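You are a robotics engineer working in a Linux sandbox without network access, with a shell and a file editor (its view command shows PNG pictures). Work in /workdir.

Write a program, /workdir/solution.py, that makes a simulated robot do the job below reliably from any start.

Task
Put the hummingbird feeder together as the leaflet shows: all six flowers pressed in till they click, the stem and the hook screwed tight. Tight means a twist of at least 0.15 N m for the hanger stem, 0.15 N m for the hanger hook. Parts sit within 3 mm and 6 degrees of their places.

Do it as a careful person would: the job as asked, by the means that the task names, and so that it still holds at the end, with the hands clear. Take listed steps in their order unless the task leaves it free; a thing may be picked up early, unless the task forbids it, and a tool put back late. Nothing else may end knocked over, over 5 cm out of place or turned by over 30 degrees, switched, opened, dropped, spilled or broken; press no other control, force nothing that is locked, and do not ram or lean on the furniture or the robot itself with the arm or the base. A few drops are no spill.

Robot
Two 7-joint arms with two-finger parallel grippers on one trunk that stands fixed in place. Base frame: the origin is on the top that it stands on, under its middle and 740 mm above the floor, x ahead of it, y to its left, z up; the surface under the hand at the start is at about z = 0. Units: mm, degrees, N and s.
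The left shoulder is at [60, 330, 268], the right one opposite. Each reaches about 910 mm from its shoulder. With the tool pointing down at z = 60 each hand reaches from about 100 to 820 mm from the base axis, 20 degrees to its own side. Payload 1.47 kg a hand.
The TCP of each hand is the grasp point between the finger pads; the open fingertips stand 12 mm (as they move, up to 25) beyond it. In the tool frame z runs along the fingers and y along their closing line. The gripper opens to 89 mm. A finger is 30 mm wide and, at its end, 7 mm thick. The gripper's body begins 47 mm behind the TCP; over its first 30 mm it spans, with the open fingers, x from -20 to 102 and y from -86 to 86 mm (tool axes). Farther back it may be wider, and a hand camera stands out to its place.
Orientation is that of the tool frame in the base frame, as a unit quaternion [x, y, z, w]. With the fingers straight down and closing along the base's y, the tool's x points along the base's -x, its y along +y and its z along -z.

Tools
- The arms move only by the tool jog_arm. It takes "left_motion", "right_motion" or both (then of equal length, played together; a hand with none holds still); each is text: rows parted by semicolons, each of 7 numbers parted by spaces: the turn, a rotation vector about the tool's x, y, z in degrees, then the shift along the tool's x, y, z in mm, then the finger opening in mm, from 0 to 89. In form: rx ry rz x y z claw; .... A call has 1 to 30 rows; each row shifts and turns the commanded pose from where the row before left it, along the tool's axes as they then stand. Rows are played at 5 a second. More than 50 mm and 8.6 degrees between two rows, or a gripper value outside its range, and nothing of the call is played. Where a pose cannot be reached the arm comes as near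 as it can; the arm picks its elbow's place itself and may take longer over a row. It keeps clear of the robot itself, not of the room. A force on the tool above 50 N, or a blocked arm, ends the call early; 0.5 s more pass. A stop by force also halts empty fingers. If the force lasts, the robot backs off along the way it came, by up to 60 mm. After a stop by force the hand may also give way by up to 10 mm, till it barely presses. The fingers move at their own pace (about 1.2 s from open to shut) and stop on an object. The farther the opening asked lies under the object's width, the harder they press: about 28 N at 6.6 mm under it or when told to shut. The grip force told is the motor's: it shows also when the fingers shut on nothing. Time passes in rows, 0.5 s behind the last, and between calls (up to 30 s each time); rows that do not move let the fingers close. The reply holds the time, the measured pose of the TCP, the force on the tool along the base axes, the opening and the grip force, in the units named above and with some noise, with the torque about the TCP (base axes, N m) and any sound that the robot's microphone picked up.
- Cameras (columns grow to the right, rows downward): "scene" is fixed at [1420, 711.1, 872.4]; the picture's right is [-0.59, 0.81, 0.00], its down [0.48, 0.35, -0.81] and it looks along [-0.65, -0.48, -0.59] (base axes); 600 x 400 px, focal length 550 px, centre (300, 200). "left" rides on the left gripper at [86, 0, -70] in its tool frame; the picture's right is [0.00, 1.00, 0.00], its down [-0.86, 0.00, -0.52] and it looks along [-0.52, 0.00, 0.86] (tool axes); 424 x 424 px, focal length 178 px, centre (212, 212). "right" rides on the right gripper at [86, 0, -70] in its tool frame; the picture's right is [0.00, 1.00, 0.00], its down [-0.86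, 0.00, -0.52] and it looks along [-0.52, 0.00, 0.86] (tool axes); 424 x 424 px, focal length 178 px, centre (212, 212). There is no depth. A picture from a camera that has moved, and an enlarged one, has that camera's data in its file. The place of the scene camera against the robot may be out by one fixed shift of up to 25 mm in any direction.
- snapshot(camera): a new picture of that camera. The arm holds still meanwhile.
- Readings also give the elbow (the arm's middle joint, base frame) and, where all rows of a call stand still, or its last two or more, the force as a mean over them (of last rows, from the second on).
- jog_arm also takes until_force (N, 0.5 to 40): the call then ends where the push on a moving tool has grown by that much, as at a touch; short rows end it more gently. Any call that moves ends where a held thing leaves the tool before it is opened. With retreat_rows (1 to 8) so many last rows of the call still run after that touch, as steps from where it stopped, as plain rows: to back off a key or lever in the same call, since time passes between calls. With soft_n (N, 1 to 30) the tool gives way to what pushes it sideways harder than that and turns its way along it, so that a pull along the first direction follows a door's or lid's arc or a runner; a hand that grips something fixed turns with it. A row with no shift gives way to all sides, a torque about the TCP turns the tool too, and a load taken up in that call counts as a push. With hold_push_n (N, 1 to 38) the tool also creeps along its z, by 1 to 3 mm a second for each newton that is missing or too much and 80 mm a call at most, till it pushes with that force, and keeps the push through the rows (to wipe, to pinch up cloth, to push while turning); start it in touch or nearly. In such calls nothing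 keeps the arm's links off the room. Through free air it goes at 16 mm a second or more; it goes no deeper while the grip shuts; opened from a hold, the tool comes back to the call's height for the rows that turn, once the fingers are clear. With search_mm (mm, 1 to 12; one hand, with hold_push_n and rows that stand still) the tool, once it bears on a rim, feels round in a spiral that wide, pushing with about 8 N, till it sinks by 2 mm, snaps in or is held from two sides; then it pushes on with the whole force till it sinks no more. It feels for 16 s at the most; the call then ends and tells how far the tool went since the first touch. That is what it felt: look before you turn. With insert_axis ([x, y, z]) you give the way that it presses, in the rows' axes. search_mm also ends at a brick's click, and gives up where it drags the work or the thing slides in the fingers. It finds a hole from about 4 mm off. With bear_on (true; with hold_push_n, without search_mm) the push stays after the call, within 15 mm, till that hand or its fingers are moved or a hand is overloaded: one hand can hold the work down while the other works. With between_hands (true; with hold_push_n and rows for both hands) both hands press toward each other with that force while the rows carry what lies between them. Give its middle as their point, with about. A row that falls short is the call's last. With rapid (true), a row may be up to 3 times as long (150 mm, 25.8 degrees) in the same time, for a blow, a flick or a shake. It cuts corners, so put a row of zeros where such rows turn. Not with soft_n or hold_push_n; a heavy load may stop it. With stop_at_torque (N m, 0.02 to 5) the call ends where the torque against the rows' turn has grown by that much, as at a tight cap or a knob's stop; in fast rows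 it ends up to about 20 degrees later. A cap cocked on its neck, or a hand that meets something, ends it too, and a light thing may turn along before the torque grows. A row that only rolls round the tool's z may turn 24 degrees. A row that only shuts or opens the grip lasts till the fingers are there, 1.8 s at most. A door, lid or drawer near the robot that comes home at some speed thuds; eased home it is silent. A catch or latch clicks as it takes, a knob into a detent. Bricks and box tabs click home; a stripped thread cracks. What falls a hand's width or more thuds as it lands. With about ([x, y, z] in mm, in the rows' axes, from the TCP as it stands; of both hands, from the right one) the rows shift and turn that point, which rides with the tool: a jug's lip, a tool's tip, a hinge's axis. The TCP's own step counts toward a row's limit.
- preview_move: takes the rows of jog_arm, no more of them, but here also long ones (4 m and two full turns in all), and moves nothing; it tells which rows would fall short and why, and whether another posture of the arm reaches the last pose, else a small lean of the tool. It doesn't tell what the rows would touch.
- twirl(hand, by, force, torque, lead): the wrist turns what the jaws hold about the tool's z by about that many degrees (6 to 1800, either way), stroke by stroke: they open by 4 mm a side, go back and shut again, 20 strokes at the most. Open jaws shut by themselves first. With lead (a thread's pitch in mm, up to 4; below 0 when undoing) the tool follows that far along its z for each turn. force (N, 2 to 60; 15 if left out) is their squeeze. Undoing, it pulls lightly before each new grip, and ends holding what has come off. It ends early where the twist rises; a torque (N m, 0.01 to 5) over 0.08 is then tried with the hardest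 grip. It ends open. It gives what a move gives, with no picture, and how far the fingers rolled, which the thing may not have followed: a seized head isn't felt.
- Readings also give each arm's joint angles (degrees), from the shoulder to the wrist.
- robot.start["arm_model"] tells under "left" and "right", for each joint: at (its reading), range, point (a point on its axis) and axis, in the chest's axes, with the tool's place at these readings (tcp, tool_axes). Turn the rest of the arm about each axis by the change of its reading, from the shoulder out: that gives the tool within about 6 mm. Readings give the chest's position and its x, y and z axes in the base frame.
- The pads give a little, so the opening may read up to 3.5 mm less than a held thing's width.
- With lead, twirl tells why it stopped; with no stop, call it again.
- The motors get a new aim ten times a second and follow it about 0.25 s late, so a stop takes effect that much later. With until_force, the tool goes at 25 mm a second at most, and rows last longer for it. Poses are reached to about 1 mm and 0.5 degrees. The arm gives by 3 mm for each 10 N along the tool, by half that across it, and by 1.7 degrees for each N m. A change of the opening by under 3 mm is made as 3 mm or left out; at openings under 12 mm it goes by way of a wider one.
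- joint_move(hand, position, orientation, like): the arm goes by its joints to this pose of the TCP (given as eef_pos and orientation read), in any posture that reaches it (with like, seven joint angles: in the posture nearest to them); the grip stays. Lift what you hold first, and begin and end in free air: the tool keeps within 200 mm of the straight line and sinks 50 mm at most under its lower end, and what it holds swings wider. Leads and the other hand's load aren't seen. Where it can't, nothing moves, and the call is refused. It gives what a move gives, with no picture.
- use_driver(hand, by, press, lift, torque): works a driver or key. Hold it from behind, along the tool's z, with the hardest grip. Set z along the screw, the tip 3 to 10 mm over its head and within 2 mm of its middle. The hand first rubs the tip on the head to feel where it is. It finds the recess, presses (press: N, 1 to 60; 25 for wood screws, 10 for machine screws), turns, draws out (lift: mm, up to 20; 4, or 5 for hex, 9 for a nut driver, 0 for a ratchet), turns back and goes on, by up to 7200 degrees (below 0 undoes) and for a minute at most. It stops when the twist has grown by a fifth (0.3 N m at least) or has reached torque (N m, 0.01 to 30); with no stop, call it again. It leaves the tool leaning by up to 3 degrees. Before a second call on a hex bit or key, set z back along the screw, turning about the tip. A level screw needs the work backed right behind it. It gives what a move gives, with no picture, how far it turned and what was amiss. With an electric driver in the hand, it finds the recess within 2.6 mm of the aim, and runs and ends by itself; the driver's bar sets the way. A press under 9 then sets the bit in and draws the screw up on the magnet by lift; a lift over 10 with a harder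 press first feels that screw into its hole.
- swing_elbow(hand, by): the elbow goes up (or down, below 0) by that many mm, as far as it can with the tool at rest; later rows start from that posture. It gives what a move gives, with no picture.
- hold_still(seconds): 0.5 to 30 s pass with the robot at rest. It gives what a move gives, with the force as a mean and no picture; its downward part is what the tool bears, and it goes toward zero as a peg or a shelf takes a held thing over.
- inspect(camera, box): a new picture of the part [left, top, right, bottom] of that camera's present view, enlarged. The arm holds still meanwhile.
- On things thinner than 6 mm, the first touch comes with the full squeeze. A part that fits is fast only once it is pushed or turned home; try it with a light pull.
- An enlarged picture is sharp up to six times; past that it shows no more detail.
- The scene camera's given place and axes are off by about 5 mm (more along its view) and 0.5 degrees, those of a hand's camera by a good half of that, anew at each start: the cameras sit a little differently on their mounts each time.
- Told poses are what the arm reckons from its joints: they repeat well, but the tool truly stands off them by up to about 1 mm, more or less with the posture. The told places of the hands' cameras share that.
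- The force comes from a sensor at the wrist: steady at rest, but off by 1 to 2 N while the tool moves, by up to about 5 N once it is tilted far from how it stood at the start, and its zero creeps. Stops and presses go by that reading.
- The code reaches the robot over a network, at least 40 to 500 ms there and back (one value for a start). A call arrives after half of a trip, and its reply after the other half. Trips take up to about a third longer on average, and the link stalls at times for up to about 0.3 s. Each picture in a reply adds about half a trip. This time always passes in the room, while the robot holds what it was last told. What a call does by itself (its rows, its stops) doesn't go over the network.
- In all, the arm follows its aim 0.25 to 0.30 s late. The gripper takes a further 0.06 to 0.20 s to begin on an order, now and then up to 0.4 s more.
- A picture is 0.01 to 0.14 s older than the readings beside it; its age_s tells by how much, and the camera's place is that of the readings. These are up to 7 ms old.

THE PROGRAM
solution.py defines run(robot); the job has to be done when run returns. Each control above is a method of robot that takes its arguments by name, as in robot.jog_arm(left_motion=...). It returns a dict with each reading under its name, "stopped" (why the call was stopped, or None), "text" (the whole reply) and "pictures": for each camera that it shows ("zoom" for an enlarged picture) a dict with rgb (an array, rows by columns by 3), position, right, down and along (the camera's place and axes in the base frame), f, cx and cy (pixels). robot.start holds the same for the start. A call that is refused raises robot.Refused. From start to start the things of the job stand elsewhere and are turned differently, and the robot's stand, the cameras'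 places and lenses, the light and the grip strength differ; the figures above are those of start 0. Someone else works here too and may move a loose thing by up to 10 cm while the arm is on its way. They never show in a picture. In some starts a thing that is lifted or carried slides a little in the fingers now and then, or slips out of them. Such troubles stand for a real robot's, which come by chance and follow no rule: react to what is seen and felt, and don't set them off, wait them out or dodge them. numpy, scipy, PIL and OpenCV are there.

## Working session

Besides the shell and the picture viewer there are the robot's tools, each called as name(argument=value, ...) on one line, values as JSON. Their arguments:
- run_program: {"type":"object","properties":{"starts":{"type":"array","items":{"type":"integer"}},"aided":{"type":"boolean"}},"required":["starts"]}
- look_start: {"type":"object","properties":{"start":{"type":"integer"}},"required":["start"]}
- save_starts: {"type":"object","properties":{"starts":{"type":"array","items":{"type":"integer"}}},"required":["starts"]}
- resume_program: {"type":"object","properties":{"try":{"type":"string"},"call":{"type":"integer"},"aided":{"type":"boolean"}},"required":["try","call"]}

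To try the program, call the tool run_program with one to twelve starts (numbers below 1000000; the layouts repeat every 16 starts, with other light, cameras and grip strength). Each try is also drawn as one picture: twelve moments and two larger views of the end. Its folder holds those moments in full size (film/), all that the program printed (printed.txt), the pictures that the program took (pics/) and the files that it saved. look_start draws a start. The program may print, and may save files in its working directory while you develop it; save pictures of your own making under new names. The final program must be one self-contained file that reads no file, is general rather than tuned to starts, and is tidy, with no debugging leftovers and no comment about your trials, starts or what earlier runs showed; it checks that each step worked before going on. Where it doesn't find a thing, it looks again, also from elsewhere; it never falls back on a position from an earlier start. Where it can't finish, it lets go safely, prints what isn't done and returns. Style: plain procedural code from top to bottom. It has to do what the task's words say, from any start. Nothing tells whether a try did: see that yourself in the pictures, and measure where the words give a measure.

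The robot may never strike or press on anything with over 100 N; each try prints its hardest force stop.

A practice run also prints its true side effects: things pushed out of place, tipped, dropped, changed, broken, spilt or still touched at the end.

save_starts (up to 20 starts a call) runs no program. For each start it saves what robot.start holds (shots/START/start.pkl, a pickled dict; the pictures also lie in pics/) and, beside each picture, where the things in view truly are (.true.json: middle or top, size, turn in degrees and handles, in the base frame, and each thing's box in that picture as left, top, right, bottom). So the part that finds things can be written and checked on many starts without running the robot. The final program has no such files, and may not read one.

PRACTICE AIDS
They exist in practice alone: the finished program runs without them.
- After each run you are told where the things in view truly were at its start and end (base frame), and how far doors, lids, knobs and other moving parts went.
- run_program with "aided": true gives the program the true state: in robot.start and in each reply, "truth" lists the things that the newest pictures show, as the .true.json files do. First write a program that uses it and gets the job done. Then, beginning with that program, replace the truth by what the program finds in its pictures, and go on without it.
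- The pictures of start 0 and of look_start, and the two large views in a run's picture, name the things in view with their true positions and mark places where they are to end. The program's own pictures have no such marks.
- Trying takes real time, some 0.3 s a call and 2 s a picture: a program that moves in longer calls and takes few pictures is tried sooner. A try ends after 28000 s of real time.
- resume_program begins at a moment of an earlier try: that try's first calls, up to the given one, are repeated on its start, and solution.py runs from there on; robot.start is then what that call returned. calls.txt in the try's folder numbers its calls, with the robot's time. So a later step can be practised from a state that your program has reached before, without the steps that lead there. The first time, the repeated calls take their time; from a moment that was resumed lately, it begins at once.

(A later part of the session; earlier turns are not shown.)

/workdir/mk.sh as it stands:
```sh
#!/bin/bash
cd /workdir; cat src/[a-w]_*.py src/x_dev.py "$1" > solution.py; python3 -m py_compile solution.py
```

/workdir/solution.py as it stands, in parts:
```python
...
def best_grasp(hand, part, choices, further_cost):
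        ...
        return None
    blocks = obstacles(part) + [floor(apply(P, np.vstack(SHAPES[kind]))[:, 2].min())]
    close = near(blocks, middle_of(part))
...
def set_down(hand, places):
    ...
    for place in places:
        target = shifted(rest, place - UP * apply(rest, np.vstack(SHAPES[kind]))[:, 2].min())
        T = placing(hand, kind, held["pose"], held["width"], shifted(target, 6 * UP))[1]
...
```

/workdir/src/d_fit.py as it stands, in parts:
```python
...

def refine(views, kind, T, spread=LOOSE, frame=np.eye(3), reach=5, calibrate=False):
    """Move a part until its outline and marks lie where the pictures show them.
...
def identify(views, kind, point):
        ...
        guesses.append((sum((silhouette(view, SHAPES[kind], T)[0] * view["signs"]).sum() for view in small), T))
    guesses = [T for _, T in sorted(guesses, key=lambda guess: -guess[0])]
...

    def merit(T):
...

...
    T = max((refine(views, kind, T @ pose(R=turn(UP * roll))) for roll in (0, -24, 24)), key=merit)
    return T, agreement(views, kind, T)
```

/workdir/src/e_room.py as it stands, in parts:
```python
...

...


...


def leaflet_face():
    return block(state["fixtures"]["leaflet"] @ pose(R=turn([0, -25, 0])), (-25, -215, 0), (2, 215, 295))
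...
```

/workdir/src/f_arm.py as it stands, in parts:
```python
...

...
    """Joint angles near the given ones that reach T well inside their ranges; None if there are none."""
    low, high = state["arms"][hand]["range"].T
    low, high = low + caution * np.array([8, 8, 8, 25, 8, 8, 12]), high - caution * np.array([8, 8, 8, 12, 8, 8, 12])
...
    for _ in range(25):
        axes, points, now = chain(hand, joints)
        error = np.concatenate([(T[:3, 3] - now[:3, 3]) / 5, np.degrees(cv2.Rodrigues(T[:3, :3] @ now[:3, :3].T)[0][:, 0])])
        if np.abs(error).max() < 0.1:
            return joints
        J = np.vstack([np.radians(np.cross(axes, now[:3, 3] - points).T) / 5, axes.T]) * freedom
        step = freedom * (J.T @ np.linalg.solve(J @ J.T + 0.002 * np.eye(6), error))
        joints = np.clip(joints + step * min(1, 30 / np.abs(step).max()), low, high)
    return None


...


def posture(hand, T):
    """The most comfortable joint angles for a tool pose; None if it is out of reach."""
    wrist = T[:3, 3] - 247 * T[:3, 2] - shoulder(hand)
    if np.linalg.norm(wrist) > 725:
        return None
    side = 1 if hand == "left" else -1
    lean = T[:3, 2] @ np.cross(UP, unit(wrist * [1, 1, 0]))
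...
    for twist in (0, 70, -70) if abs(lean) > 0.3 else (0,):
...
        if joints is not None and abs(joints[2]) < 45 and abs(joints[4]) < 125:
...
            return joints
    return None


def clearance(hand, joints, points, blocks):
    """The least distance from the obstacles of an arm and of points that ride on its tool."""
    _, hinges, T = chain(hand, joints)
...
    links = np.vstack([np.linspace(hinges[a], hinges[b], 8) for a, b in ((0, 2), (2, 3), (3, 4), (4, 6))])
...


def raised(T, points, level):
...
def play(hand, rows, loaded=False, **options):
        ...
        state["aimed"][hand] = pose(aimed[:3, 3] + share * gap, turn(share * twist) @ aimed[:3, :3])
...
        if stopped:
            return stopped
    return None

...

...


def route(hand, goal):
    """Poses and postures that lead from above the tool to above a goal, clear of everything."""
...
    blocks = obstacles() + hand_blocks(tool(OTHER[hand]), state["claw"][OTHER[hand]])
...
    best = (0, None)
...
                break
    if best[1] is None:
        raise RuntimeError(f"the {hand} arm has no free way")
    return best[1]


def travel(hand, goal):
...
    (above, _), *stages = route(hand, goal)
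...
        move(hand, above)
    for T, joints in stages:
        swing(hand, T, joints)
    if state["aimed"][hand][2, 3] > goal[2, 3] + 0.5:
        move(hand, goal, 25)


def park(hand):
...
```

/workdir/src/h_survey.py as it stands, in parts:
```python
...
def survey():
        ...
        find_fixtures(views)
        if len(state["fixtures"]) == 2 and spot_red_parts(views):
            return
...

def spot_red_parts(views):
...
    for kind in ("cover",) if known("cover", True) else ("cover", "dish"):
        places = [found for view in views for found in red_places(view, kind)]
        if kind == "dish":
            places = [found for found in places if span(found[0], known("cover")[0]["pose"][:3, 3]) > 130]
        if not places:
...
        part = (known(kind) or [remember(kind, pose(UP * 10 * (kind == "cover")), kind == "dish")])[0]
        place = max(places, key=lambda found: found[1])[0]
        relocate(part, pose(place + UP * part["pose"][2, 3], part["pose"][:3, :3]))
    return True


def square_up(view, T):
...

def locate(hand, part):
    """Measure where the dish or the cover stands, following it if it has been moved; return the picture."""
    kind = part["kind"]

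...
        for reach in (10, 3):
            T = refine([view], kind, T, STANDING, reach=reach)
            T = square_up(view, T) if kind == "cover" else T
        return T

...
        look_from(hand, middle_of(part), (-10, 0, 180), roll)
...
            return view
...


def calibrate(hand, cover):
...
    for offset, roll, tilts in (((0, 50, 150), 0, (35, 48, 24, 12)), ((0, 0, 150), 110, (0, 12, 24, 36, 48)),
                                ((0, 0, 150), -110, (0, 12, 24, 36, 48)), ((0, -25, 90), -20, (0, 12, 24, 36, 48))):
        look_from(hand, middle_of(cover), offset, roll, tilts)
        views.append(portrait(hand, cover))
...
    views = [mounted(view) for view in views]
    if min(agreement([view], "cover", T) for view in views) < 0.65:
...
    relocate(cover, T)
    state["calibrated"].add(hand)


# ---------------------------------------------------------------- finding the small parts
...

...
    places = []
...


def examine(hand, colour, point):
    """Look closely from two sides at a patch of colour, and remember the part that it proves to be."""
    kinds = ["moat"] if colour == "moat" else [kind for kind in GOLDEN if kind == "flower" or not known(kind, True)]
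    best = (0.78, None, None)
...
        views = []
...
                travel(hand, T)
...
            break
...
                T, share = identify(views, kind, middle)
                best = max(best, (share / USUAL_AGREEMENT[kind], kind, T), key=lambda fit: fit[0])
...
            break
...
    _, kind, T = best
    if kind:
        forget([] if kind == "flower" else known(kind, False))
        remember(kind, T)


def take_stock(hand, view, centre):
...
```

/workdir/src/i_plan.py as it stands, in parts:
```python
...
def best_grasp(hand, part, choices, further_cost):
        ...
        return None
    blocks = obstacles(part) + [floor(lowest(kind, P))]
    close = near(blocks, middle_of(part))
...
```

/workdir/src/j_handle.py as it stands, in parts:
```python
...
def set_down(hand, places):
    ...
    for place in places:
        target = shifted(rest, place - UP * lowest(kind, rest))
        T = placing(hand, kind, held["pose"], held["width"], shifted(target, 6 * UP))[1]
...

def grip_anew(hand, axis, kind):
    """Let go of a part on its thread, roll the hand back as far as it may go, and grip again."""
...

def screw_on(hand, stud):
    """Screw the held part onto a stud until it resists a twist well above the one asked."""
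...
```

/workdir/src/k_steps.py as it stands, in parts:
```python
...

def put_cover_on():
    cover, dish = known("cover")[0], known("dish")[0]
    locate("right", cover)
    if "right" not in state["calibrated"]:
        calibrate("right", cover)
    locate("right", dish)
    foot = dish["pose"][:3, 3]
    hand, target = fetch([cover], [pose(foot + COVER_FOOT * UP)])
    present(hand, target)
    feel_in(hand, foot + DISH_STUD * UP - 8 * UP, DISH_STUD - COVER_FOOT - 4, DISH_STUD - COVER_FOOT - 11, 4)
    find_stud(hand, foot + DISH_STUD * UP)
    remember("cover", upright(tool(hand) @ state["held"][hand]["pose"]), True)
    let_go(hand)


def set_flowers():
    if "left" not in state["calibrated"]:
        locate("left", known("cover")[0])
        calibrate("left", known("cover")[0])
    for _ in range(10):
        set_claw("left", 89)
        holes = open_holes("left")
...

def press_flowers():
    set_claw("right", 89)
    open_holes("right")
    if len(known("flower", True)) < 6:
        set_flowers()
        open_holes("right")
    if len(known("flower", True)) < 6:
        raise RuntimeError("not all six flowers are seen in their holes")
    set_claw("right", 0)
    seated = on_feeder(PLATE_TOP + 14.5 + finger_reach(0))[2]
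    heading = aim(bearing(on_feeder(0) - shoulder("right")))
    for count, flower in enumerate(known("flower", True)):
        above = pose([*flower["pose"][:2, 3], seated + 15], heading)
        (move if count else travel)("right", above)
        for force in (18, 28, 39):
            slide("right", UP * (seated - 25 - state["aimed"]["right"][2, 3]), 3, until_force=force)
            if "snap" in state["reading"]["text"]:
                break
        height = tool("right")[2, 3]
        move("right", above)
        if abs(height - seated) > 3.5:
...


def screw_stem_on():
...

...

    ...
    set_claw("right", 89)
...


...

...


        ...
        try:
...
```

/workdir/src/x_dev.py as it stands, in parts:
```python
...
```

```bash
cd /workdir; python3 - <<'E'
from ed import *
# ---- arms
fun('f_arm.py','converge','''
def converge(hand, T, joints, caution=1, least=-180):
    """Joint angles near the given ones that reach T well inside their ranges; None if there are none."""
    low, high = state["arms"][hand]["range"].T
    low, high = low + caution * np.array([8, 8, 8, 25, 8, 8, 12]), high - caution * np.array([8, 8, 8, 12, 8, 8, 12])
    low[0] = max(low[0], least)
    freedom = np.array([1, 1, 0.15, 1, 1, 1, 2.0] if least == -180 else [0.15, 1, 1, 1, 1, 1, 2.0])
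    for _ in range(25):
        axes, points, now = chain(hand, joints)
        error = np.concatenate([(T[:3, 3] - now[:3, 3]) / 5, np.degrees(cv2.Rodrigues(T[:3, :3] @ now[:3, :3].T)[0][:, 0])])
        if np.abs(error).max() < 0.1:
            return joints
        J = np.vstack([np.radians(np.cross(axes, now[:3, 3] - points).T) / 5, axes.T]) * freedom
        step = freedom * (J.T @ np.linalg.solve(J @ J.T + 0.002 * np.eye(6), error))
        joints = np.clip(joints + step * min(1, 30 / np.abs(step).max()), low, high)
    return None
''')
fun('f_arm.py','posture','''
def shoulder_crowded(hand):
    """Whether the shoulder's housing may sweep into the leaflet when the first joint turns outward."""
    return "leaflet" not in state["fixtures"] or distances([shoulder(hand)], [leaflet_face()])[0] < 120


def posture(hand, T):
    """The most comfortable joint angles for a tool pose; None if it is out of reach."""
    wrist = T[:3, 3] - 247 * T[:3, 2] - shoulder(hand)
    if np.linalg.norm(wrist) > 725:
        return None
    side = 1 if hand == "left" else -1
    lean = T[:3, 2] @ np.cross(UP, unit(wrist * [1, 1, 0]))
    inward, roll = -side * bearing(wrist), side * wrap(heading_of(T) - bearing(wrist))
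    for twist in (0, 70, -70) if abs(lean) > 0.3 else (0,):
        joints = converge(hand, T, np.array([inward, 20, 0, 110, twist, 45, roll]))
        if joints is not None and abs(joints[2]) < 45 and abs(joints[4]) < 125:
            if joints[0] < 22 and shoulder_crowded(hand):
                tucked = converge(hand, T, joints + np.array([1, 0, -1, 0, 0, 0, 0]) * (22 - joints[0]), least=22)
                return joints if tucked is None or np.abs(tucked - joints).max() > 70 else tucked
            return joints
    return None
''')
fun('f_arm.py','clearance','''
def clearance(hand, joints, points, blocks):
    """The least distance from the obstacles of an arm and of points that ride on its tool."""
    _, hinges, T = chain(hand, joints)
    hinges = np.column_stack([hinges, [62, 62, 62, 62, 82, 82, 55]])
    links = np.vstack([np.linspace(hinges[a], hinges[b], 8) for a, b in ((0, 2), (2, 3), (3, 4), (4, 6))])
    gaps = distances(np.vstack([links[:, :3], apply(T, points)]), blocks)
    return min((gaps[:len(links)] - links[:, 3]).min(), gaps[len(links):].min())
''')
sub('f_arm.py','''        if stopped:
            return stopped
    return None''','''        if stopped and "left the tool" in stopped and state["held"][hand]:
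            kind, state["held"][hand] = state["held"][hand]["kind"], None
            raise RuntimeError(f"the {kind} has slipped out of the {hand} hand")
        if stopped:
            return stopped
    return None''')
fun('f_arm.py','route','''
def aloft(hand, T, points, level):
    """A tool pose lifted to a level, and drawn in toward the shoulder as far as the arm's reach needs."""
    inward = unit((shoulder(hand) - T[:3, 3]) * [1, 1, 0])
    lifted = raised(T, points, level)
    for by in np.arange(0, 0.3 * (lifted[2, 3] - T[2, 3]) + 1, 6):
        if posture(hand, shifted(lifted, by * inward)) is not None:
            return shifted(lifted, by * inward)
    return lifted


def route(hand, goal):
    """Poses and postures that lead from above the tool to above a goal, clear of everything."""
    points, start, now = laden_points(hand), state["aimed"][hand], read(hand, "joint angles")
    blocks = obstacles() + hand_blocks(tool(OTHER[hand]), state["claw"][OTHER[hand]])
    levels = (135, 200, 260, 340)
    outward = bearing((start[:3, 3] + goal[:3, 3]) / 2 - shoulder(hand))
    detours = [pose(shoulder(hand) + turn(UP * way) @ [far, 0, 70], aim(way, 25))
               for way, far in ((outward, 560), (outward, 660), (bearing(start[:3, 3] - shoulder(hand)), 480), (0, 480))]
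    detours = [[]] + [[(T, posture(hand, T))] for T in detours]
    firsts = [aloft(hand, backed(start, by), points, level) for by in (0, 80) for level in levels]
    firsts = [(T, converge(hand, T, now, 0)) for T in firsts]
    lasts = [(T, posture(hand, T)) for T in (aloft(hand, goal, points, level) for level in levels)]
    best = (0, None)
    for detour, first, last in product(detours, firsts, lasts):
        stages = [first, *detour, last]
        if all(joints is not None for _, joints in stages):
            path = [joints for (_, a), (_, b) in zip(stages, stages[1:]) for joints in np.linspace(a, b, 14)[1:-1]]
            best = max(best, (min(clearance(hand, joints, points, blocks) for joints in path), stages), key=lambda way: way[0])
            if best[0] > 12:
                break
    if best[1] is None:
        raise RuntimeError(f"the {hand} arm has no free way")
    return best[1]
''')
fun('f_arm.py','travel','''
def travel(hand, goal):
    """Rise, swing across and come down on a pose."""
    (above, _), *stages = route(hand, goal)
    if not np.allclose(above, state["aimed"][hand], atol=2):
        move(hand, above)
    for T, joints in stages:
        swing(hand, T, joints)
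    if state["aimed"][hand][2, 3] > goal[2, 3] + 0.5:
        move(hand, goal, 25)
''')
# ---- fits
sub('d_fit.py','''    guesses = [T for _, T in sorted(guesses, key=lambda guess: -guess[0])]
    standing = next(T for T in guesses if T[2, 2] > 0.99)

    def merit(T):
        return agreement(views, kind, T) + sum(0.04 * len(sighted_marks(view, kind, T, 1)) for view in views)

    T = max((refine(views, kind, T) for T in [standing] + guesses[:4]), key=merit)
''','''    guesses = [T for _, T in sorted(guesses, key=lambda guess: -guess[0])]
    on_end = [T for end in (1, -1) for T in [T for T in guesses if T[2, 2] * end > 0.99][:1]]

    def merit(T):
        sunk = max(0, ground(apply(T, MIDDLES[kind])) - lowest(kind, T) - 3)
        return agreement(views, kind, T) + sum(0.04 * len(sighted_marks(view, kind, T, 1)) for view in views) - sunk / 50

    T = max((refine(views, kind, T) for T in on_end + guesses[:4]), key=merit)
''')
sub('e_room.py','''def leaflet_face():''','''def ground(point):
    """The height of the table, or of the peg board, under a point."""
    x, y, _ = np.abs(apply(inverse(state["fixtures"]["board"]), point))
    return 10 if x < 150 and y < 125 else 0


def lowest(kind, T):
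    return apply(T, np.vstack(SHAPES[kind]))[:, 2].min()


def leaflet_face():''')
sub('i_plan.py','floor(apply(P, np.vstack(SHAPES[kind]))[:, 2].min())','floor(lowest(kind, P))')
sub('j_handle.py','place - UP * apply(rest, np.vstack(SHAPES[kind]))[:, 2].min()','place - UP * lowest(kind, rest)')
fun('h_survey.py','examine','''
def crossings(views, point):
    """Places near a point where the lines of sight to unexplained patches of two pictures meet."""
    places = []
    for pixels in product(*[strangers(view)[:6] for view in views]):
        place = intersect(views, pixels)
        if span(place, point) < 80 and -5 < place[2] < 200:
            miss = max(np.linalg.norm(project(view, place) - pixel) / view["scale"] for view, pixel in zip(views, pixels))
            places.append((span(place, point) + 4 * miss, tuple(place)))
    return [np.array(place) for _, place in sorted(places)]


def examine(hand, colour, point):
    """Look closely from two sides at a patch of colour, and remember the part that it proves to be."""
    kinds = ["moat"] if colour == "moat" else [kind for kind in GOLDEN if kind == "flower" or not known(kind, True)]
    best = (0.78, None, None)
    for rolls in ((50, -50), (-85, 15)):
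        views = []
        for T in [viewpoint(hand, point, (0, 0, 150), roll) for roll in rolls]:
            if T is not None and all(strangers(view) for view in views):
                travel(hand, T)
                views.append(prepared(close_up(hand, point, 150), colour, point))
        if len(views) < 2 or not strangers(views[1]):
            break
        for middle, kind in product(crossings(views, point)[:2] + [point], kinds):
            if best[0] < 0.93:
                T, share = identify(views, kind, middle)
                best = max(best, (share / USUAL_AGREEMENT[kind], kind, T), key=lambda fit: fit[0])
        if best[0] > 0.9 or not best[1]:
            break
        point = apply(best[2], MIDDLES[best[1]])
    _, kind, T = best
    if kind:
        forget([] if kind == "flower" else known(kind, False))
        remember(kind, T)
''')
fun('h_survey.py','locate','''
def locate(hand, part):
    """Measure where the dish or the cover stands, following it if it has been moved; return the picture."""
    kind = part["kind"]

    def settled(T):
        for reach in (10, 3):
            T = refine([view], kind, T, STANDING, reach=reach)
            T = square_up(view, T) if kind == "cover" else T
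        return T

    for roll in (0, 25, -60, 60):
        look_from(hand, middle_of(part), (-10, 0, 180), roll)
        before = part["pose"]
        places = [place for place, _ in red_places(snapshot(hand), kind)] or [before[:3, 3] * [1, 1, 0]]
        rough = pose(min(places, key=lambda place: span(place, before[:3, 3])) + UP * before[2, 3], before[:3, :3])
        view = portrait(hand, dict(part, pose=rough))
        T = max(settled(before), settled(rough), key=lambda T: agreement([view], kind, T))
        share = agreement([view], kind, T)
        relocate(part, T if share > 0.7 else rough)
        if share > 0.83 and span(T[:3, 3], before[:3, 3]) < 40:
            return view
    raise RuntimeError(f"the {kind} is not to be seen clearly")
''')
fun('h_survey.py','calibrate','''
def calibrate(hand, cover):
    """Measure how the cover lies, and how a hand's camera sits on its mount, from pictures from four sides."""
    views, mount = [], state["mount"][hand].copy()
    for offset, roll, tilts in (((0, 50, 150), 0, (35, 48, 24, 12)), ((0, 0, 150), 110, (0, 12, 24, 36, 48)),
                                ((0, 0, 150), -110, (0, 12, 24, 36, 48)), ((0, -25, 90), -20, (0, 12, 24, 36, 48))):
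        look_from(hand, middle_of(cover), offset, roll, tilts)
        views.append(portrait(hand, cover))
    T = refine(views, "cover", cover["pose"], (9, 9, 20, 10, 10, 30), reach=14, calibrate=hand not in state["calibrated"])
    for level in (0, 10, COVER_FOOT):
        if abs(T[2, 3] - level) < 4.5 and angle(T[:3, 2], UP) < 1.5:
            state["mount"][hand] = mount.copy()
            T = refine([mounted(view) for view in views], "cover", shifted(upright(T), UP * (level - T[2, 3])),
                       (9, 9, 1, 0.03, 0.03, 30), reach=8, calibrate=hand not in state["calibrated"])
    views = [mounted(view) for view in views]
    if min(agreement([view], "cover", T) for view in views) < 0.65:
        state["mount"][hand] = mount
        raise RuntimeError("the cover cannot be measured where it lies")
    relocate(cover, T)
    state["calibrated"].add(hand)
''')
fun('h_survey.py','spot_red_parts','''
def spot_red_parts(views):
    """Note roughly where the cover and the dish are; tell whether both are known."""
    for kind in ("cover",) if known("cover", True) else ("cover", "dish"):
        places = [found for view in views for found in red_places(view, kind)]
        if kind == "dish":
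            places = [found for found in places if span(found[0], known("cover")[0]["pose"][:3, 3]) > 130]
        if not places:
            return kind == "dish" and bool(known("dish"))
        part = (known(kind) or [remember(kind, pose(UP * 10 * (kind == "cover")), kind == "dish")])[0]
        place = max(places, key=lambda found: found[1])[0]
        relocate(part, pose(place + UP * part["pose"][2, 3], part["pose"][:3, :3]))
    return True
''')
E
grep -n "def viewpoint" -A12 src/g_see.py | head -5; cat t10.py
```

```text
120:def viewpoint(hand, point, offset, roll=0, tilts=(0, 12, 24, 36, 48, 60, -12, -24)):
121-    """A pose of a hand at which a point lies at `offset` in its tool frame, tilted no more than it must be."""
122-    blocks = obstacles()
123-    for share, tilt in product((1, 0.6), tilts):
124-        R = aim(bearing(point - shoulder(hand)), tilt) @ turn(UP * roll * share)
exec(open('/workdir/off.py').read())
import types
fits=pickle.load(open('v/fits.pkl','rb'))
for r in RUNS:
    n=int(r.split('start')[1]); st=pickle.load(open('shots/%d/start.pkl'%(n%16),'rb'))
    begin(types.SimpleNamespace(start=st)); L,T=load(r)
    for nm,key,off in(('board','peg',0),('leaflet','leaflet',92)):
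        b=[t for t in T if key in t['name']][0]; state['fixtures'][nm]=pose([*b['centre'][:2],0],turn(UP*(b['yaw']-90)))@pose([off,0,0])
    d=np.array([t for t in T if 'dish' in t['name']][0]['centre'])*[1,1,0]
    remember('dish',pose(d),True); remember('cover',pose(d+27*UP),True)
    for (rr,k),F in fits.items():
        if rr==r: remember(k.split()[0],F)
    out='L%d'%(n%16); t0=time.time()
    def pick(h,p,g):
        global out
        out+=' %s%s%s/%.0f'%(h[0],p['kind'][0],g[3][1:] if g[3] else 'ROUGH',angle((p['pose']@g[0])[:3,2],-UP)); forget([p])
    def hand_over(*a):
        global out; out+='>'
    def set_down(h,pl):
        global out; out+='v%d'%len(pl)
    holes=list(d+circle(54.1,6)+33*UP); holes.sort(key=lambda h:-span(h,shoulder('left')))
    for kind,z in [('flower',0)]*6+[('stem',60),('moat',129.4),('hook',164.5)]:
        try:
            h,t=fetch(known(kind,False),[pose(x) for x in holes] if kind=='flower' else [pose(d+z*UP)])
            if kind=='flower': holes=[x for x in holes if span(x,t[:3,3])>1]
            remember(kind,pose(d+54*UP) if kind=='stem' else t,True)
        except RuntimeError as e: out+=' !'+str(e)[-12:]
    print(out.replace(', ',','),'%.0fs'%(time.time()-t0),flush=True)
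```

```bash
cd /workdir; python3 - <<'E'
from ed import *
fun('j_handle.py','screw_on','''
def screw_tight(hand, part, axis):
    """Turn a part that is on its thread until it resists a twist well above the one asked."""
    for _ in range(22):
        grip_anew(hand, axis, part)
        by = 160 - read(hand, "joint angles")[6]
        if not twist(hand, axis, by, 12, push=5, feed=by / 330, stop_at_torque=0.12):
            slide(hand, 5 * UP, loaded=True)
            continue
        if read(hand, "joint angles")[6] > 80:
            grip_anew(hand, axis, part)
        if tighten(hand, axis):
            set_claw(hand, 42)
            return move(hand, shifted(tool(hand), 70 * UP))
    raise RuntimeError(f"the {part['kind']} does not come tight")
''')
fun('j_handle.py','grip_anew','''
def grip_anew(hand, axis, part):
    """Let go of a part on its thread, roll the hand back as far as it may go, and grip again."""
    kind, now = part["kind"], state["aimed"][hand]
    width, room = GRIPS[kind][0][1], read(hand, "joint angles")[6] + 160
    set_claw(hand, 42 if kind == "hook" else width + 10)
    move(hand, pose([*axis[:2], now[2, 3]], aim(heading_of(now))))
    twist(hand, axis, -(room // 180 * 180 if kind == "hook" else room), 23)
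    found = set_claw(hand, 0)
    if found < 1:
        forget([part])
    if not max(width - 6, 1.0) < found < width + 4:
        raise RuntimeError(f"the {kind} is not felt on its stud")
''')
fun('k_steps.py','screw_part_on','''
def screw_part_on(kind, stud_height, foot_height):
    set_claw("right", 89)
    locate("right", known("cover")[0])
    if known(kind, True):
        axis, part = on_feeder(0), known(kind, True)[0]
        part["pose"] = part["pose"] @ pose(R=turn(60 * UP))
        set_claw("right", 42)
        travel("right", pose(on_feeder(foot_height + GRIPS[kind][0][0] + 12), aim(bearing(part["pose"][:3, 0]) % 180 - 60)))
    else:
        hand, target = fetch(find(kind), [pose(on_feeder(stud_height))])
        present(hand, target, 120)
        axis = start_thread(hand, find_stud(hand, on_feeder(stud_height), (known("stem", True) or [None])[0]))
        state["held"][hand] = None
        part = remember(kind, pose(on_feeder(foot_height)), True)
    screw_tight("right", part, axis)
''')
fun('k_steps.py','put_cover_on','''
def put_cover_on():
    if not known("cover"):
        survey()
    cover, dish = known("cover")[0], known("dish")[0]
    set_claw("right", 89)
    locate("right", cover)
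    calibrate("right", cover)
    state.setdefault("cover's place", cover["pose"][:3, 3])
    if span(cover["pose"][:3, 3], dish["pose"][:3, 3]) < 150:
        fetch([cover], [pose(state["cover's place"] + 6 * UP)])
        raise RuntimeError("the cover had to be taken off the dish first")
    locate("right", dish)
    foot = dish["pose"][:3, 3]
    hand, target = fetch([cover], [pose(foot + COVER_FOOT * UP)])
    present(hand, target)
    feel_in(hand, foot + DISH_STUD * UP - 8 * UP, DISH_STUD - COVER_FOOT - 4, DISH_STUD - COVER_FOOT - 11, 4)
    find_stud(hand, foot + DISH_STUD * UP)
    remember("cover", upright(tool(hand) @ state["held"][hand]["pose"]), True)
    let_go(hand)
''')
fun('k_steps.py','press_flowers','''
def press_flowers():
    set_claw("right", 0)
    open_holes("right")
    if len(known("flower", True)) < 6:
        set_flowers()
        open_holes("right")
    if len(known("flower", True)) < 6:
        raise RuntimeError("not all six flowers are seen in their holes")
    seated = on_feeder(PLATE_TOP + 14.5 + finger_reach(0))[2]
    for count, flower in enumerate(known("flower", True)):
        before = on_feeder(0)
        if count:
            locate("right", known("cover")[0])
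        if span(before, on_feeder(0)) > 20:
            raise RuntimeError("the feeder has been moved")
        above = pose([*flower["pose"][:2, 3], seated + 15], aim(bearing(before - shoulder("right"))))
        travel("right", above)
        for force in (18, 28, 39):
            slide("right", UP * (seated - 25 - state["aimed"]["right"][2, 3]), 3, until_force=force)
            if "snap" in state["reading"]["text"]:
                break
        if abs(tool("right")[2, 3] - seated) > 3.5:
            raise RuntimeError("a flower does not go down into its hole")
''')
fun('k_steps.py','free_hands','''
def free_hands():
    """Put down whatever a hand still holds, and take both hands clear."""
    for hand in HANDS:
        if not holds(hand):
            state["held"][hand] = None
            if read(hand, "grip_width") > state["claw"][hand] + 1.5:
                set_claw(hand, read(hand, "grip_width") + 12)
    for hand in sorted(HANDS, key=holds):
        if holds(hand):
            kind = state["held"][hand]["kind"]
            set_down(hand, [state["cover's place"]] if kind == "cover" else free_places(kind))
        park(hand)
''')
sub('x_dev.py','''def attempt(step, tries):
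''','''_free = free_hands
def free_hands():
    DEV['k'] = DEV.get('k', 0) + 1
    with open('state_free%d.pkl' % DEV['k'], 'wb') as f: pickle.dump((DEV['calls'], {k: v for k, v in state.items() if k != 'robot'}, state['robot'].start['pictures']), f)
    print('   ', now_(), 'free_hands', DEV['k']); return _free()
def attempt(step, tries):
''')
sub('x_dev.py',"""    if r.get('truth'): DEV['truth'] = r['truth']
""","""    if r.get('truth'):
        DEV['truth'] = r['truth']
        for t in r['truth']:
            if 'leaflet' in t['name'] and np.abs(np.array(t['centre']) - DEV.setdefault('leaf', t['centre'])).max() > 1.5:
                DEV['leaf'] = t['centre']; print('The leaflet moved', t['centre'], t['yaw'])
""")
E
cat > e.py <<'E'
def series(tag, hand, axis, push, n):
    command("hold_still", seconds=0.6); z = [read(hand, "ft_torque")[2]]
    for _ in range(3): command("hold_still", seconds=0.6); z.append(read(hand, "ft_torque")[2])
    f0 = read(hand, 'force')[2]
    out = []
    for k in range(n):
        twist(hand, axis, 3.5, 8, push=push if k == 0 else 0)
        t = []
        for _ in range(3): command("hold_still", seconds=0.6); t.append(read(hand, "ft_torque")[2])
        out.append('%.2f~%.2f/%.0f/%.1f' % (np.mean(t) - np.mean(z), np.ptp(t), read(hand, 'force')[2] - f0, tool(hand)[2, 3]))
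    print('SERIES', tag, 'zero', np.round(z, 2).tolist(), 'w', read(hand, 'grip_width'), 'grip', read(hand, 'finger_force'), ' '.join(out))
def tighten(hand, axis):
    z0 = state['aimed'][hand][2, 3]
    series('top', hand, axis, 6.5, 14)
    slide(hand, 6.5 * UP, loaded=True)
    set_claw(hand, 30)
    move(hand, pose([*axis[:2], z0], aim(heading_of(state['aimed'][hand]))))
    print('SERIES palm', slide(hand, -24 * UP, 3, until_force=3), z0, tool(hand)[2, 3])
    set_claw(hand, 0)
    series('palm', hand, axis, 12, 16)
    slide(hand, 12 * UP, loaded=True)
    return True
def cal(): locate("left", known("cover")[0]); calibrate("left", known("cover")[0])
STEPS = [STEPS[0], STEPS[1], (cal, 2, 'cal'), STEPS[4]]
DEV['maxtries'] = 3
E
./mk.sh e.py; (timeout 560 python3 t10.py > v/t10.txt 2>&1 &) ; sleep 100; cat v/t10.txt
```

```text
L1 lf(12,0,6)/13 lf(12,-8,6)/11 lf(0,0,6)/1 lf(0,0,6)/2 lf(60,-8,3)/5 lf(48,-8,3)/9 rs(0,0,16)/0 lm(12,0,11)/9 lh(-108,-8,3)/10> 18s
L3 lf(60,-8,3)/1 lf(24,-8,6)/24 lf(12,0,6)/12 lf(60,-8,3)/11 lf(-12,-8,3)/46 lf(60,-8,3)/17 rs(0,0,16)/0 lm(12,0,11)/12 lhROUGH/0v8 !e open first 6s
L6 lf(60,-8,3)/1 lf(0,0,6)/1 lf(0,0,6)/1 lf(60,-8,3)/14 lf(60,-8,3)/2 lfROUGH/0v8 !e open first rs(0,0,16)/0 lm(0,0,11)/1 lh(-108,-8,3)/7> 10s
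L9 lf(12,0,6)/11 lf(60,-8,3)/8 lf(12,0,6)/12 lf(0,0,6)/0 lf(0,0,6)/1 lfROUGH/0v8 !e open first rs(0,0,16)/0 lm(0,0,11)/2 lhROUGH/0v8 !e open first 10s
L2 lf(0,0,6)/1 lf(0,0,6)/1 lf(0,0,6)/1 lf(0,0,6)/2 lf(0,0,6)/1 rf(60,-8,3)/14 rs(0,0,16)/0 lm(0,0,11)/1 lhROUGH/0v8 !e open first 6s
L4 lf(24,-8,6)/24 lf(24,-8,6)/23 lf(24,-8,6)/25 lf(12,0,3)/11 lf(0,8,6)/0 lf(0,0,6)/0 rs(0,0,16)/0 lm(12,0,11)/12 lh(-84,-8,3)/20> 12s
L5 lf(0,0,6)/1 lf(0,0,6)/1 lf(60,-8,3)/13 lf(0,0,6)/1 lf(0,0,6)/1 lf(0,0,6)/0 rs(0,0,16)/0 lm(0,0,11)/1 lhROUGH/0v8 !e open first 9s
L7 lf(24,-8,6)/23 lf(60,-8,3)/5 lf(12,0,3)/12 lf(0,8,6)/0 lf(0,0,6)/2 lf(60,-8,3)/5 rs(0,0,16)/0 lm(12,0,11)/11 lh(-84,-8,6)/1> 8s
L8 lf(0,0,6)/0 lf(0,0,6)/1 lf(0,0,6)/2 lf(0,0,6)/1 lf(0,8,6)/0 lf(48,-8,3)/11 rs(0,0,16)/0 lm(24,0,11)/8 lh(-96,-8,3)/7> 6s
L10 lf(0,0,6)/1 lf(0,0,6)/1 lf(60,-8,3)/6 lf(0,0,6)/1 lf(60,-8,3)/3 lfROUGH/0v8 !e open first rs(0,0,16)/0 lm(0,0,11)/1 lh(-96,-8,6)/6> 10s
```

run_program(starts=[0,2,5,6], aided=true)

```text
start 0: the program ran to its end; ended at 464 s after 296 calls; force stops 0; side effects: none; picture: runs/023_start0/film.png
truly, at the start (base frame, mm): feeder dish middle [552.0, -6.0, 30.0], turned 171.0 degrees; feeder cover middle [634.0, -293.0, 24.0], turned 106.0 degrees; ant moat middle [480.0, 296.0, 25.0], turned 151.0 degrees; feeder flower middle [600.0, 166.0, 22.0], turned 27.0 degrees; feeder flower middle [569.0, 440.0, 22.0], turned 136.0 degrees; feeder flower middle [364.0, 298.0, 22.0], turned 148.0 degrees; feeder flower middle [365.0, 194.0, 19.0], turned 84.0 degrees; feeder flower middle [446.0, 147.0, 9.0], turned -106.0 degrees; feeder flower middle [664.0, 431.0, 22.0], turned 134.0 degrees; hanger stem middle [450.0, 220.0, 65.0], turned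 90.0 degrees; hanger hook middle [690.0, 279.0, 12.0], turned -108.0 degrees; feeder leaflet middle [202.0, 8.0, 133.0], turned 81.0 degrees; white peg board middle [520.0, 305.0, 12.0], turned 90.0 degrees
truly, at the end (base frame, mm): feeder dish middle [551.0, -4.0, 30.0], turned 66.0 degrees; feeder cover middle [551.0, -4.0, 41.0], turned 31.0 degrees; ant moat middle [480.0, 296.0, 25.0], turned 151.0 degrees; feeder flower middle [600.0, 166.0, 22.0], turned 27.0 degrees; feeder flower middle [569.0, 440.0, 22.0], turned 136.0 degrees; feeder flower middle [364.0, 298.0, 22.0], turned 148.0 degrees; feeder flower middle [365.0, 194.0, 19.0], turned 84.0 degrees; feeder flower middle [446.0, 147.0, 9.0], turned -106.0 degrees; feeder flower middle [664.0, 431.0, 22.0], turned 134.0 degrees; hanger stem middle [551.0, -4.0, 109.0], turned 108.0 degrees; hanger hook middle [690.0, 279.0, 12.0], turned -108.0 degrees; white cutting board middle [537.0, -344.0, 5.0], turned 95.0 degrees; white peg board middle [520.0, 305.0, 12.0], turned 90.0 degrees
[c296 t464] The feeder is put together.

start 2: the program ran to its end; ended at 500 s after 304 calls; force stops 0; side effects: none; picture: runs/023_start2/film.png
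truly, at the start (base frame, mm): feeder dish middle [578.0, -41.0, 30.0], turned -88.0 degrees; feeder cover middle [593.0, -281.0, 24.0], turned 91.0 degrees; ant moat middle [391.0, 405.0, 25.0], turned 26.0 degrees; feeder flower middle [598.0, 200.0, 19.0], turned -96.0 degrees; feeder flower middle [378.0, 231.0, 22.0], turned -54.0 degrees; feeder flower middle [682.0, 377.0, 22.0], turned 163.0 degrees; feeder flower middle [524.0, 197.0, 22.0], turned -164.0 degrees; feeder flower middle [521.0, 283.0, 22.0], turned 103.0 degrees; feeder flower middle [445.0, 298.0, 22.0], turned 102.0 degrees; hanger stem middle [451.0, 214.0, 65.0], turned 89.0 degrees; hanger hook middle [682.0, 441.0, 13.0], turned -109.0 degrees; feeder leaflet middle [199.0, 8.0, 133.0], turned 80.0 degrees; white peg board middle [522.0, 298.0, 12.0], turned 89.0 degrees; white cutting board middle [525.0, -334.0, 5.0], turned 87.0 degrees
truly, at the end (base frame, mm): feeder dish middle [578.0, -40.0, 30.0], turned -126.0 degrees; feeder cover middle [577.0, -41.0, 41.0], turned 82.0 degrees; ant moat middle [391.0, 405.0, 25.0], turned 26.0 degrees; feeder flower middle [598.0, 200.0, 19.0], turned -96.0 degrees; feeder flower middle [378.0, 231.0, 22.0], turned -54.0 degrees; feeder flower middle [682.0, 377.0, 22.0], turned 163.0 degrees; feeder flower middle [524.0, 197.0, 22.0], turned -164.0 degrees; feeder flower middle [521.0, 283.0, 22.0], turned 103.0 degrees; feeder flower middle [445.0, 298.0, 22.0], turned 102.0 degrees; hanger stem middle [578.0, -40.0, 109.0], turned 160.0 degrees; hanger hook middle [682.0, 441.0, 13.0], turned -109.0 degrees; white cutting board middle [525.0, -334.0, 5.0], turned 87.0 degrees; white peg board middle [522.0, 298.0, 12.0], turned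 89.0 degrees
[c304 t500] The feeder is put together.

start 5: the program ran to its end; ended at 522 s after 290 calls; force stops 0; side effects: none; picture: runs/023_start5/film.png
truly, at the start (base frame, mm): feeder dish middle [489.0, -118.0, 30.0], turned -78.0 degrees; feeder cover middle [431.0, -423.0, 24.0], turned -120.0 degrees; ant moat middle [407.0, 265.0, 25.0], turned 10.0 degrees; feeder flower middle [647.0, 208.0, 9.0], turned -165.0 degrees; feeder flower middle [598.0, 336.0, 22.0], turned -24.0 degrees; feeder flower middle [347.0, 339.0, 22.0], turned 25.0 degrees; feeder flower middle [312.0, 129.0, 22.0], turned -69.0 degrees; feeder flower middle [477.0, 208.0, 22.0], turned 74.0 degrees; feeder flower middle [480.0, 80.0, 22.0], turned -122.0 degrees; hanger stem middle [398.0, 120.0, 65.0], turned 88.0 degrees; hanger hook middle [344.0, 234.0, 18.0], turned 66.0 degrees; white peg board middle [471.0, 203.0, 12.0], turned 88.0 degrees; feeder leaflet middle [173.0, -25.0, 133.0], turned 88.0 degrees
truly, at the end (base frame, mm): feeder dish middle [488.0, -118.0, 30.0], turned -133.0 degrees; feeder cover middle [488.0, -118.0, 41.0], turned -130.0 degrees; ant moat middle [407.0, 265.0, 25.0], turned 10.0 degrees; feeder flower middle [647.0, 208.0, 9.0], turned -165.0 degrees; feeder flower middle [598.0, 336.0, 22.0], turned -24.0 degrees; feeder flower middle [347.0, 339.0, 22.0], turned 25.0 degrees; feeder flower middle [312.0, 129.0, 22.0], turned -69.0 degrees; feeder flower middle [477.0, 208.0, 22.0], turned 74.0 degrees; feeder flower middle [480.0, 80.0, 22.0], turned -122.0 degrees; hanger stem middle [488.0, -118.0, 109.0], turned 143.0 degrees; hanger hook middle [344.0, 234.0, 18.0], turned 66.0 degrees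; white cutting board middle [477.0, -396.0, 5.0], turned 85.0 degrees
[c290 t522] The feeder is put together.

start 6: the program ran to its end; ended at 476 s after 293 calls; force stops 0; side effects: none; picture: runs/023_start6/film.png
truly, at the start (base frame, mm): feeder dish middle [530.0, -104.0, 30.0], turned -105.0 degrees; feeder cover middle [680.0, -356.0, 24.0], turned -4.0 degrees; ant moat middle [520.0, 173.0, 25.0], turned -159.0 degrees; feeder flower middle [637.0, 238.0, 19.0], turned -75.0 degrees; feeder flower middle [562.0, 308.0, 9.0], turned -98.0 degrees; feeder flower middle [698.0, 325.0, 9.0], turned 108.0 degrees; feeder flower middle [717.0, 226.0, 22.0], turned 139.0 degrees; feeder flower middle [413.0, 93.0, 22.0], turned -79.0 degrees; feeder flower middle [614.0, 35.0, 19.0], turned -159.0 degrees; hanger stem middle [500.0, 70.0, 65.0], turned 90.0 degrees; hanger hook middle [423.0, 233.0, 17.0], turned -179.0 degrees; feeder leaflet middle [241.0, -78.0, 133.0], turned 91.0 degrees; white cutting board middle [574.0, -375.0, 5.0], turned 91.0 degrees; white peg board middle [570.0, 155.0, 12.0], turned 90.0 degrees
truly, at the end (base frame, mm): feeder dish middle [528.0, -104.0, 30.0], turned -170.0 degrees; feeder cover middle [528.0, -105.0, 41.0], turned -35.0 degrees; ant moat middle [520.0, 173.0, 25.0], turned -159.0 degrees; feeder flower middle [637.0, 238.0, 19.0], turned -75.0 degrees; feeder flower middle [562.0, 308.0, 9.0], turned -98.0 degrees; feeder flower middle [698.0, 325.0, 9.0], turned 108.0 degrees; feeder flower middle [717.0, 226.0, 22.0], turned 139.0 degrees; feeder flower middle [413.0, 93.0, 22.0], turned -79.0 degrees; feeder flower middle [614.0, 35.0, 19.0], turned -159.0 degrees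; hanger stem middle [528.0, -104.0, 109.0], turned 151.0 degrees; hanger hook middle [423.0, 233.0, 17.0], turned -179.0 degrees; white cutting board middle [574.0, -375.0, 5.0], turned 91.0 degrees
[c293 t476] The feeder is put together.
```

```bash
cd /workdir; for s in 0 2 5 6; do echo "-- $s"; grep -E "SERIES|calibrate|leaflet|stud" runs/023_start$s/log.txt | cut -c1-420; done; tail -n 6 v/t10.txt
```

```text
-- 0
   [c27 t42] calibrate right [-1.78, -0.28, -0.2, 0.23, -0.11, 0.07] d002 cover [634.4, -293.1, 11.8] tilt 0.0 agree 0.96 moved [0.  0.  1.8] 
   [c46 t69] find_stud d006 stud [552.7, -5.1, 59.8] tilt 0.0 agree 0.84 moved [ 0.9 -0.4  0. ] 
   [c62 t96] calibrate left [1.25, 0.74, -0.76, 0.07, 0.35, -0.28] d008 cover [551.5, -4.5, 30.0] tilt 0.0 agree 0.96 moved [ 0. -0.  3.] 
   [c122 t196] find_stud d022 stud [552.2, -3.9, 62.8] tilt 0.0 agree 0.72 moved [ 0.8 -0.6  0. ] 
SERIES top zero [-0.02, -0.02, -0.06, -0.06] w 19.8 grip 28.1 0.09~0.01/8/138.4 0.11~0.07/8/138.2 0.12~0.07/7/138.0 0.14~0.06/8/137.9 0.19~0.06/7/137.7 0.15~0.04/5/137.5 0.10~0.04/7/137.3 0.11~0.09/7/137.2 0.13~0.08/6/137.2 0.14~0.06/7/136.9 0.17~0.02/6/136.7 0.11~0.03/6/136.4 0.12~0.02/5/136.2 0.11~0.02/5/136.0
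SERIES palm stopped in row 10 (right hand): the force on the tool changed by as much as was asked; the commanded pose now lies on the row's line, as far along as the tool got 138.8008887471934 118.0
SERIES palm zero [0.01, 0.0, 0.02, 0.02] w 19.4 grip 28.0 0.01~0.10/15/117.9 -0.01~0.17/12/117.8 -0.09~0.13/17/118.0 0.03~0.21/13/117.8 -0.08~0.16/15/117.9 -0.13~0.11/17/117.9 -0.09~0.10/13/118.0 -0.03~0.13/16/118.1 -0.09~0.08/13/118.1 -0.11~0.15/12/118.0 -0.07~0.02/13/118.0 -0.03~0.18/12/118.0 0.01~0.20/17/118.0 -0.05~0.03/14/117.9 -0.02~0.17/18/117.9 -0.06~0.17/13/118.0
-- 2
   [c27 t43] calibrate right [1.64, 1.45, -4.88, -0.06, 0.06, -0.26] d002 cover [593.1, -281.6, 12.0] tilt 0.0 agree 0.95 moved [0. 0. 2.] 
   [c46 t70] find_stud d006 stud [577.7, -41.9, 59.8] tilt 0.0 agree 0.82 moved [ 0.1 -0.   0. ] 
   [c62 t97] calibrate left [-0.25, 3.33, -3.04, -0.4, -0.32, -0.08] d008 cover [577.2, -42.0, 28.4] tilt 0.0 agree 0.95 moved [-0.  -0.   1.4] 
   [c122 t206] find_stud d022 stud [577.6, -42.1, 61.2] tilt 0.0 agree 0.70 moved [-0.2  0.5  0. ] 
SERIES top zero [0.0, -0.04, 0.02, 0.04] w 19.7 grip 28.2 0.11~0.13/7/136.5 0.11~0.12/7/136.4 0.06~0.10/7/136.2 0.08~0.13/8/136.3 0.05~0.05/8/136.1 0.09~0.05/8/135.9 0.10~0.09/6/135.7 0.08~0.04/6/135.6 0.10~0.06/8/135.4 0.09~0.10/6/135.3 0.09~0.04/6/135.1 0.10~0.06/6/135.0 0.15~0.03/6/134.8 0.06~0.03/4/134.7
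SERIES palm stopped in row 9 (right hand): the force on the tool changed by as much as was asked; the commanded pose now lies on the row's line, as far along as the tool got 136.7 118.5
SERIES palm zero [0.07, 0.05, 0.07, 0.03] w 18.9 grip 27.7 -0.03~0.24/15/118.1 -0.04~0.31/11/118.4 -0.04~0.18/14/118.3 -0.10~0.16/11/118.3 -0.03~0.13/12/118.5 -0.11~0.09/11/118.4 -0.12~0.04/12/118.2 -0.08~0.06/15/118.2 -0.01~0.13/14/118.4 0.06~0.33/12/118.4 -0.06~0.11/13/118.4 -0.12~0.08/12/118.4 -0.03~0.12/14/118.3 -0.03~0.03/12/118.3 -0.05~0.05/13/118.4 -0.03~0.07/15/118.4
-- 5
   [c25 t47] calibrate right [-1.66, 2.21, 3.47, 0.29, -0.23, 0.13] d002 cover [431.0, -422.6, 11.1] tilt 0.0 agree 0.85 moved [0.  0.  1.1] 
   [c44 t79] find_stud d006 stud [489.5, -117.0, 59.8] tilt 0.0 agree 0.81 moved [0.8 0.1 0. ] 
   [c60 t108] calibrate left [-0.73, 0.17, 2.98, 0.43, -0.08, 0.27] d008 cover [489.4, -117.5, 28.7] tilt 0.0 agree 0.98 moved [ 0.  -0.   1.7] 
   [c120 t224] find_stud d022 stud [488.1, -116.9, 61.4] tilt 0.0 agree 0.75 moved [-0.6 -0.5  0. ] 
SERIES top zero [0.01, 0.02, -0.01, -0.06] w 19.5 grip 28.2 0.11~0.09/9/136.8 0.13~0.09/10/136.7 0.13~0.07/8/136.5 0.13~0.04/8/136.1 0.11~0.03/8/135.9 0.07~0.03/8/135.5 0.09~0.06/8/135.3 0.14~0.05/5/135.1 0.12~0.03/5/135.0 0.14~0.05/7/134.8 0.08~0.12/6/134.7 0.16~0.02/7/134.5 0.08~0.01/6/134.5 0.05~0.03/5/134.5
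SERIES palm stopped in row 9 (right hand): the force on the tool changed by as much as was asked; the commanded pose now lies on the row's line, as far along as the tool got 137.1 117.7
SERIES palm zero [0.01, 0.01, 0.05, 0.02] w 19.1 grip 27.4 0.02~0.30/18/117.7 -0.03~0.18/18/117.7 0.07~0.10/22/117.4 0.06~0.18/14/117.4 -0.07~0.22/18/117.4 0.12~0.24/19/117.4 0.09~0.12/20/117.4 -0.03~0.03/20/117.5 0.11~0.16/17/117.5 0.05~0.24/15/117.6 -0.02~0.08/19/117.5 0.11~0.15/15/117.6 0.10~0.05/15/117.4 0.05~0.03/18/117.8 0.07~0.02/20/117.6 0.01~0.06/20/117.7
-- 6
   [c27 t45] calibrate right [-1.67, 1.62, 4.18, 0.17, -0.05, 0.13] d002 cover [679.9, -356.0, 12.8] tilt 0.0 agree 0.94 moved [0.  0.  2.8] 
   [c46 t73] find_stud d006 stud [528.8, -104.3, 59.8] tilt 0.0 agree 0.77 moved [-0.7 -0.9  0. ] 
   [c62 t99] calibrate left [-0.4, -0.85, -2.24, 0.19, 0.07, 0.01] d008 cover [530.0, -102.7, 29.7] tilt 0.0 agree 0.94 moved [ 0.  -0.   2.7] 
   [c122 t208] find_stud d022 stud [529.1, -103.3, 62.5] tilt 0.0 agree 0.74 moved [ 0.  -0.9  0. ] 
SERIES top zero [-0.04, 0.03, -0.01, 0.02] w 19.6 grip 28.0 0.04~0.02/8/137.9 0.08~0.07/6/137.7 0.11~0.05/6/137.5 0.14~0.12/6/137.4 0.10~0.12/8/137.1 0.10~0.04/6/137.0 0.08~0.05/7/136.8 0.08~0.13/6/136.7 0.07~0.14/4/136.7 0.09~0.09/6/136.6 0.03~0.03/6/136.5 0.08~0.05/5/136.3 0.12~0.05/5/136.2 0.06~0.06/6/135.9
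SERIES palm stopped in row 10 (right hand): the force on the tool changed by as much as was asked; the commanded pose now lies on the row's line, as far along as the tool got 138.3 118.3
SERIES palm zero [-0.01, 0.03, -0.03, -0.03] w 18.8 grip 27.9 0.09~0.24/13/118.2 0.09~0.11/17/118.1 0.13~0.15/15/118.1 0.09~0.11/14/118.1 0.09~0.08/19/118.1 0.07~0.06/19/118.2 0.07~0.15/18/117.9 0.02~0.26/20/118.0 0.02~0.15/16/118.1 -0.08~0.15/17/118.0 0.22~0.11/16/118.0 0.10~0.06/15/118.2 0.03~0.05/14/118.2 0.11~0.04/22/118.1 0.10~0.19/15/118.2 0.03~0.10/16/118.2
L11 lf(60,-8,3)/5 lf(0,-8,6)/0 lf(-12,0,3)/13 lf(0,0,6)/1 lf(0,8,6)/2 lf(60,-8,3)/10 rs(0,0,16)/0 lm(0,0,11)/1 lhROUGH/0v8 !e open first 6s
L12 lf(0,8,6)/1 lf(0,0,6)/1 lf(0,0,6)/1 lf(0,0,6)/1 lf(0,0,6)/1 lf(0,0,6)/1 rs(0,0,16)/0 lm(-12,0,11)/13 lh(-96,-8,3)/6> 8s
L13 lf(24,-8,6)/24 lf(12,0,6)/12 lf(12,0,6)/12 lf(12,-8,6)/11 lf(60,-8,3)/2 lf(60,-8,3)/14 rs(0,0,16)/0 lm(12,0,11)/12 lh(-96,-8,3)/8> 9s
L14 lf(60,-8,3)/3 lf(60,-8,3)/8 lf(12,0,6)/12 lf(-12,-8,3)/46 lf(0,0,6)/0 lfROUGH/0v8 !e open first rs(0,0,16)/0 lm(12,0,11)/12 lh(-84,-8,3)/25> 13s
L15 lf(12,0,6)/12 lf(60,-8,3)/3 lf(0,8,6)/0 lf(0,0,6)/1 lf(0,0,6)/1 lf(60,-8,3)/2 rs(0,0,16)/0 lm(24,0,11)/7 lhROUGH/0v8 !e open first 6s
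L0 lf(60,-8,3)/10 lf(0,0,6)/1 lf(0,0,6)/0 lf(0,0,6)/1 lf(0,0,6)/0 lfROUGH/0v8 !e open first rs(0,0,16)/0 lm(0,0,11)/1 lh(-84,-8,3)/4> 6s
```

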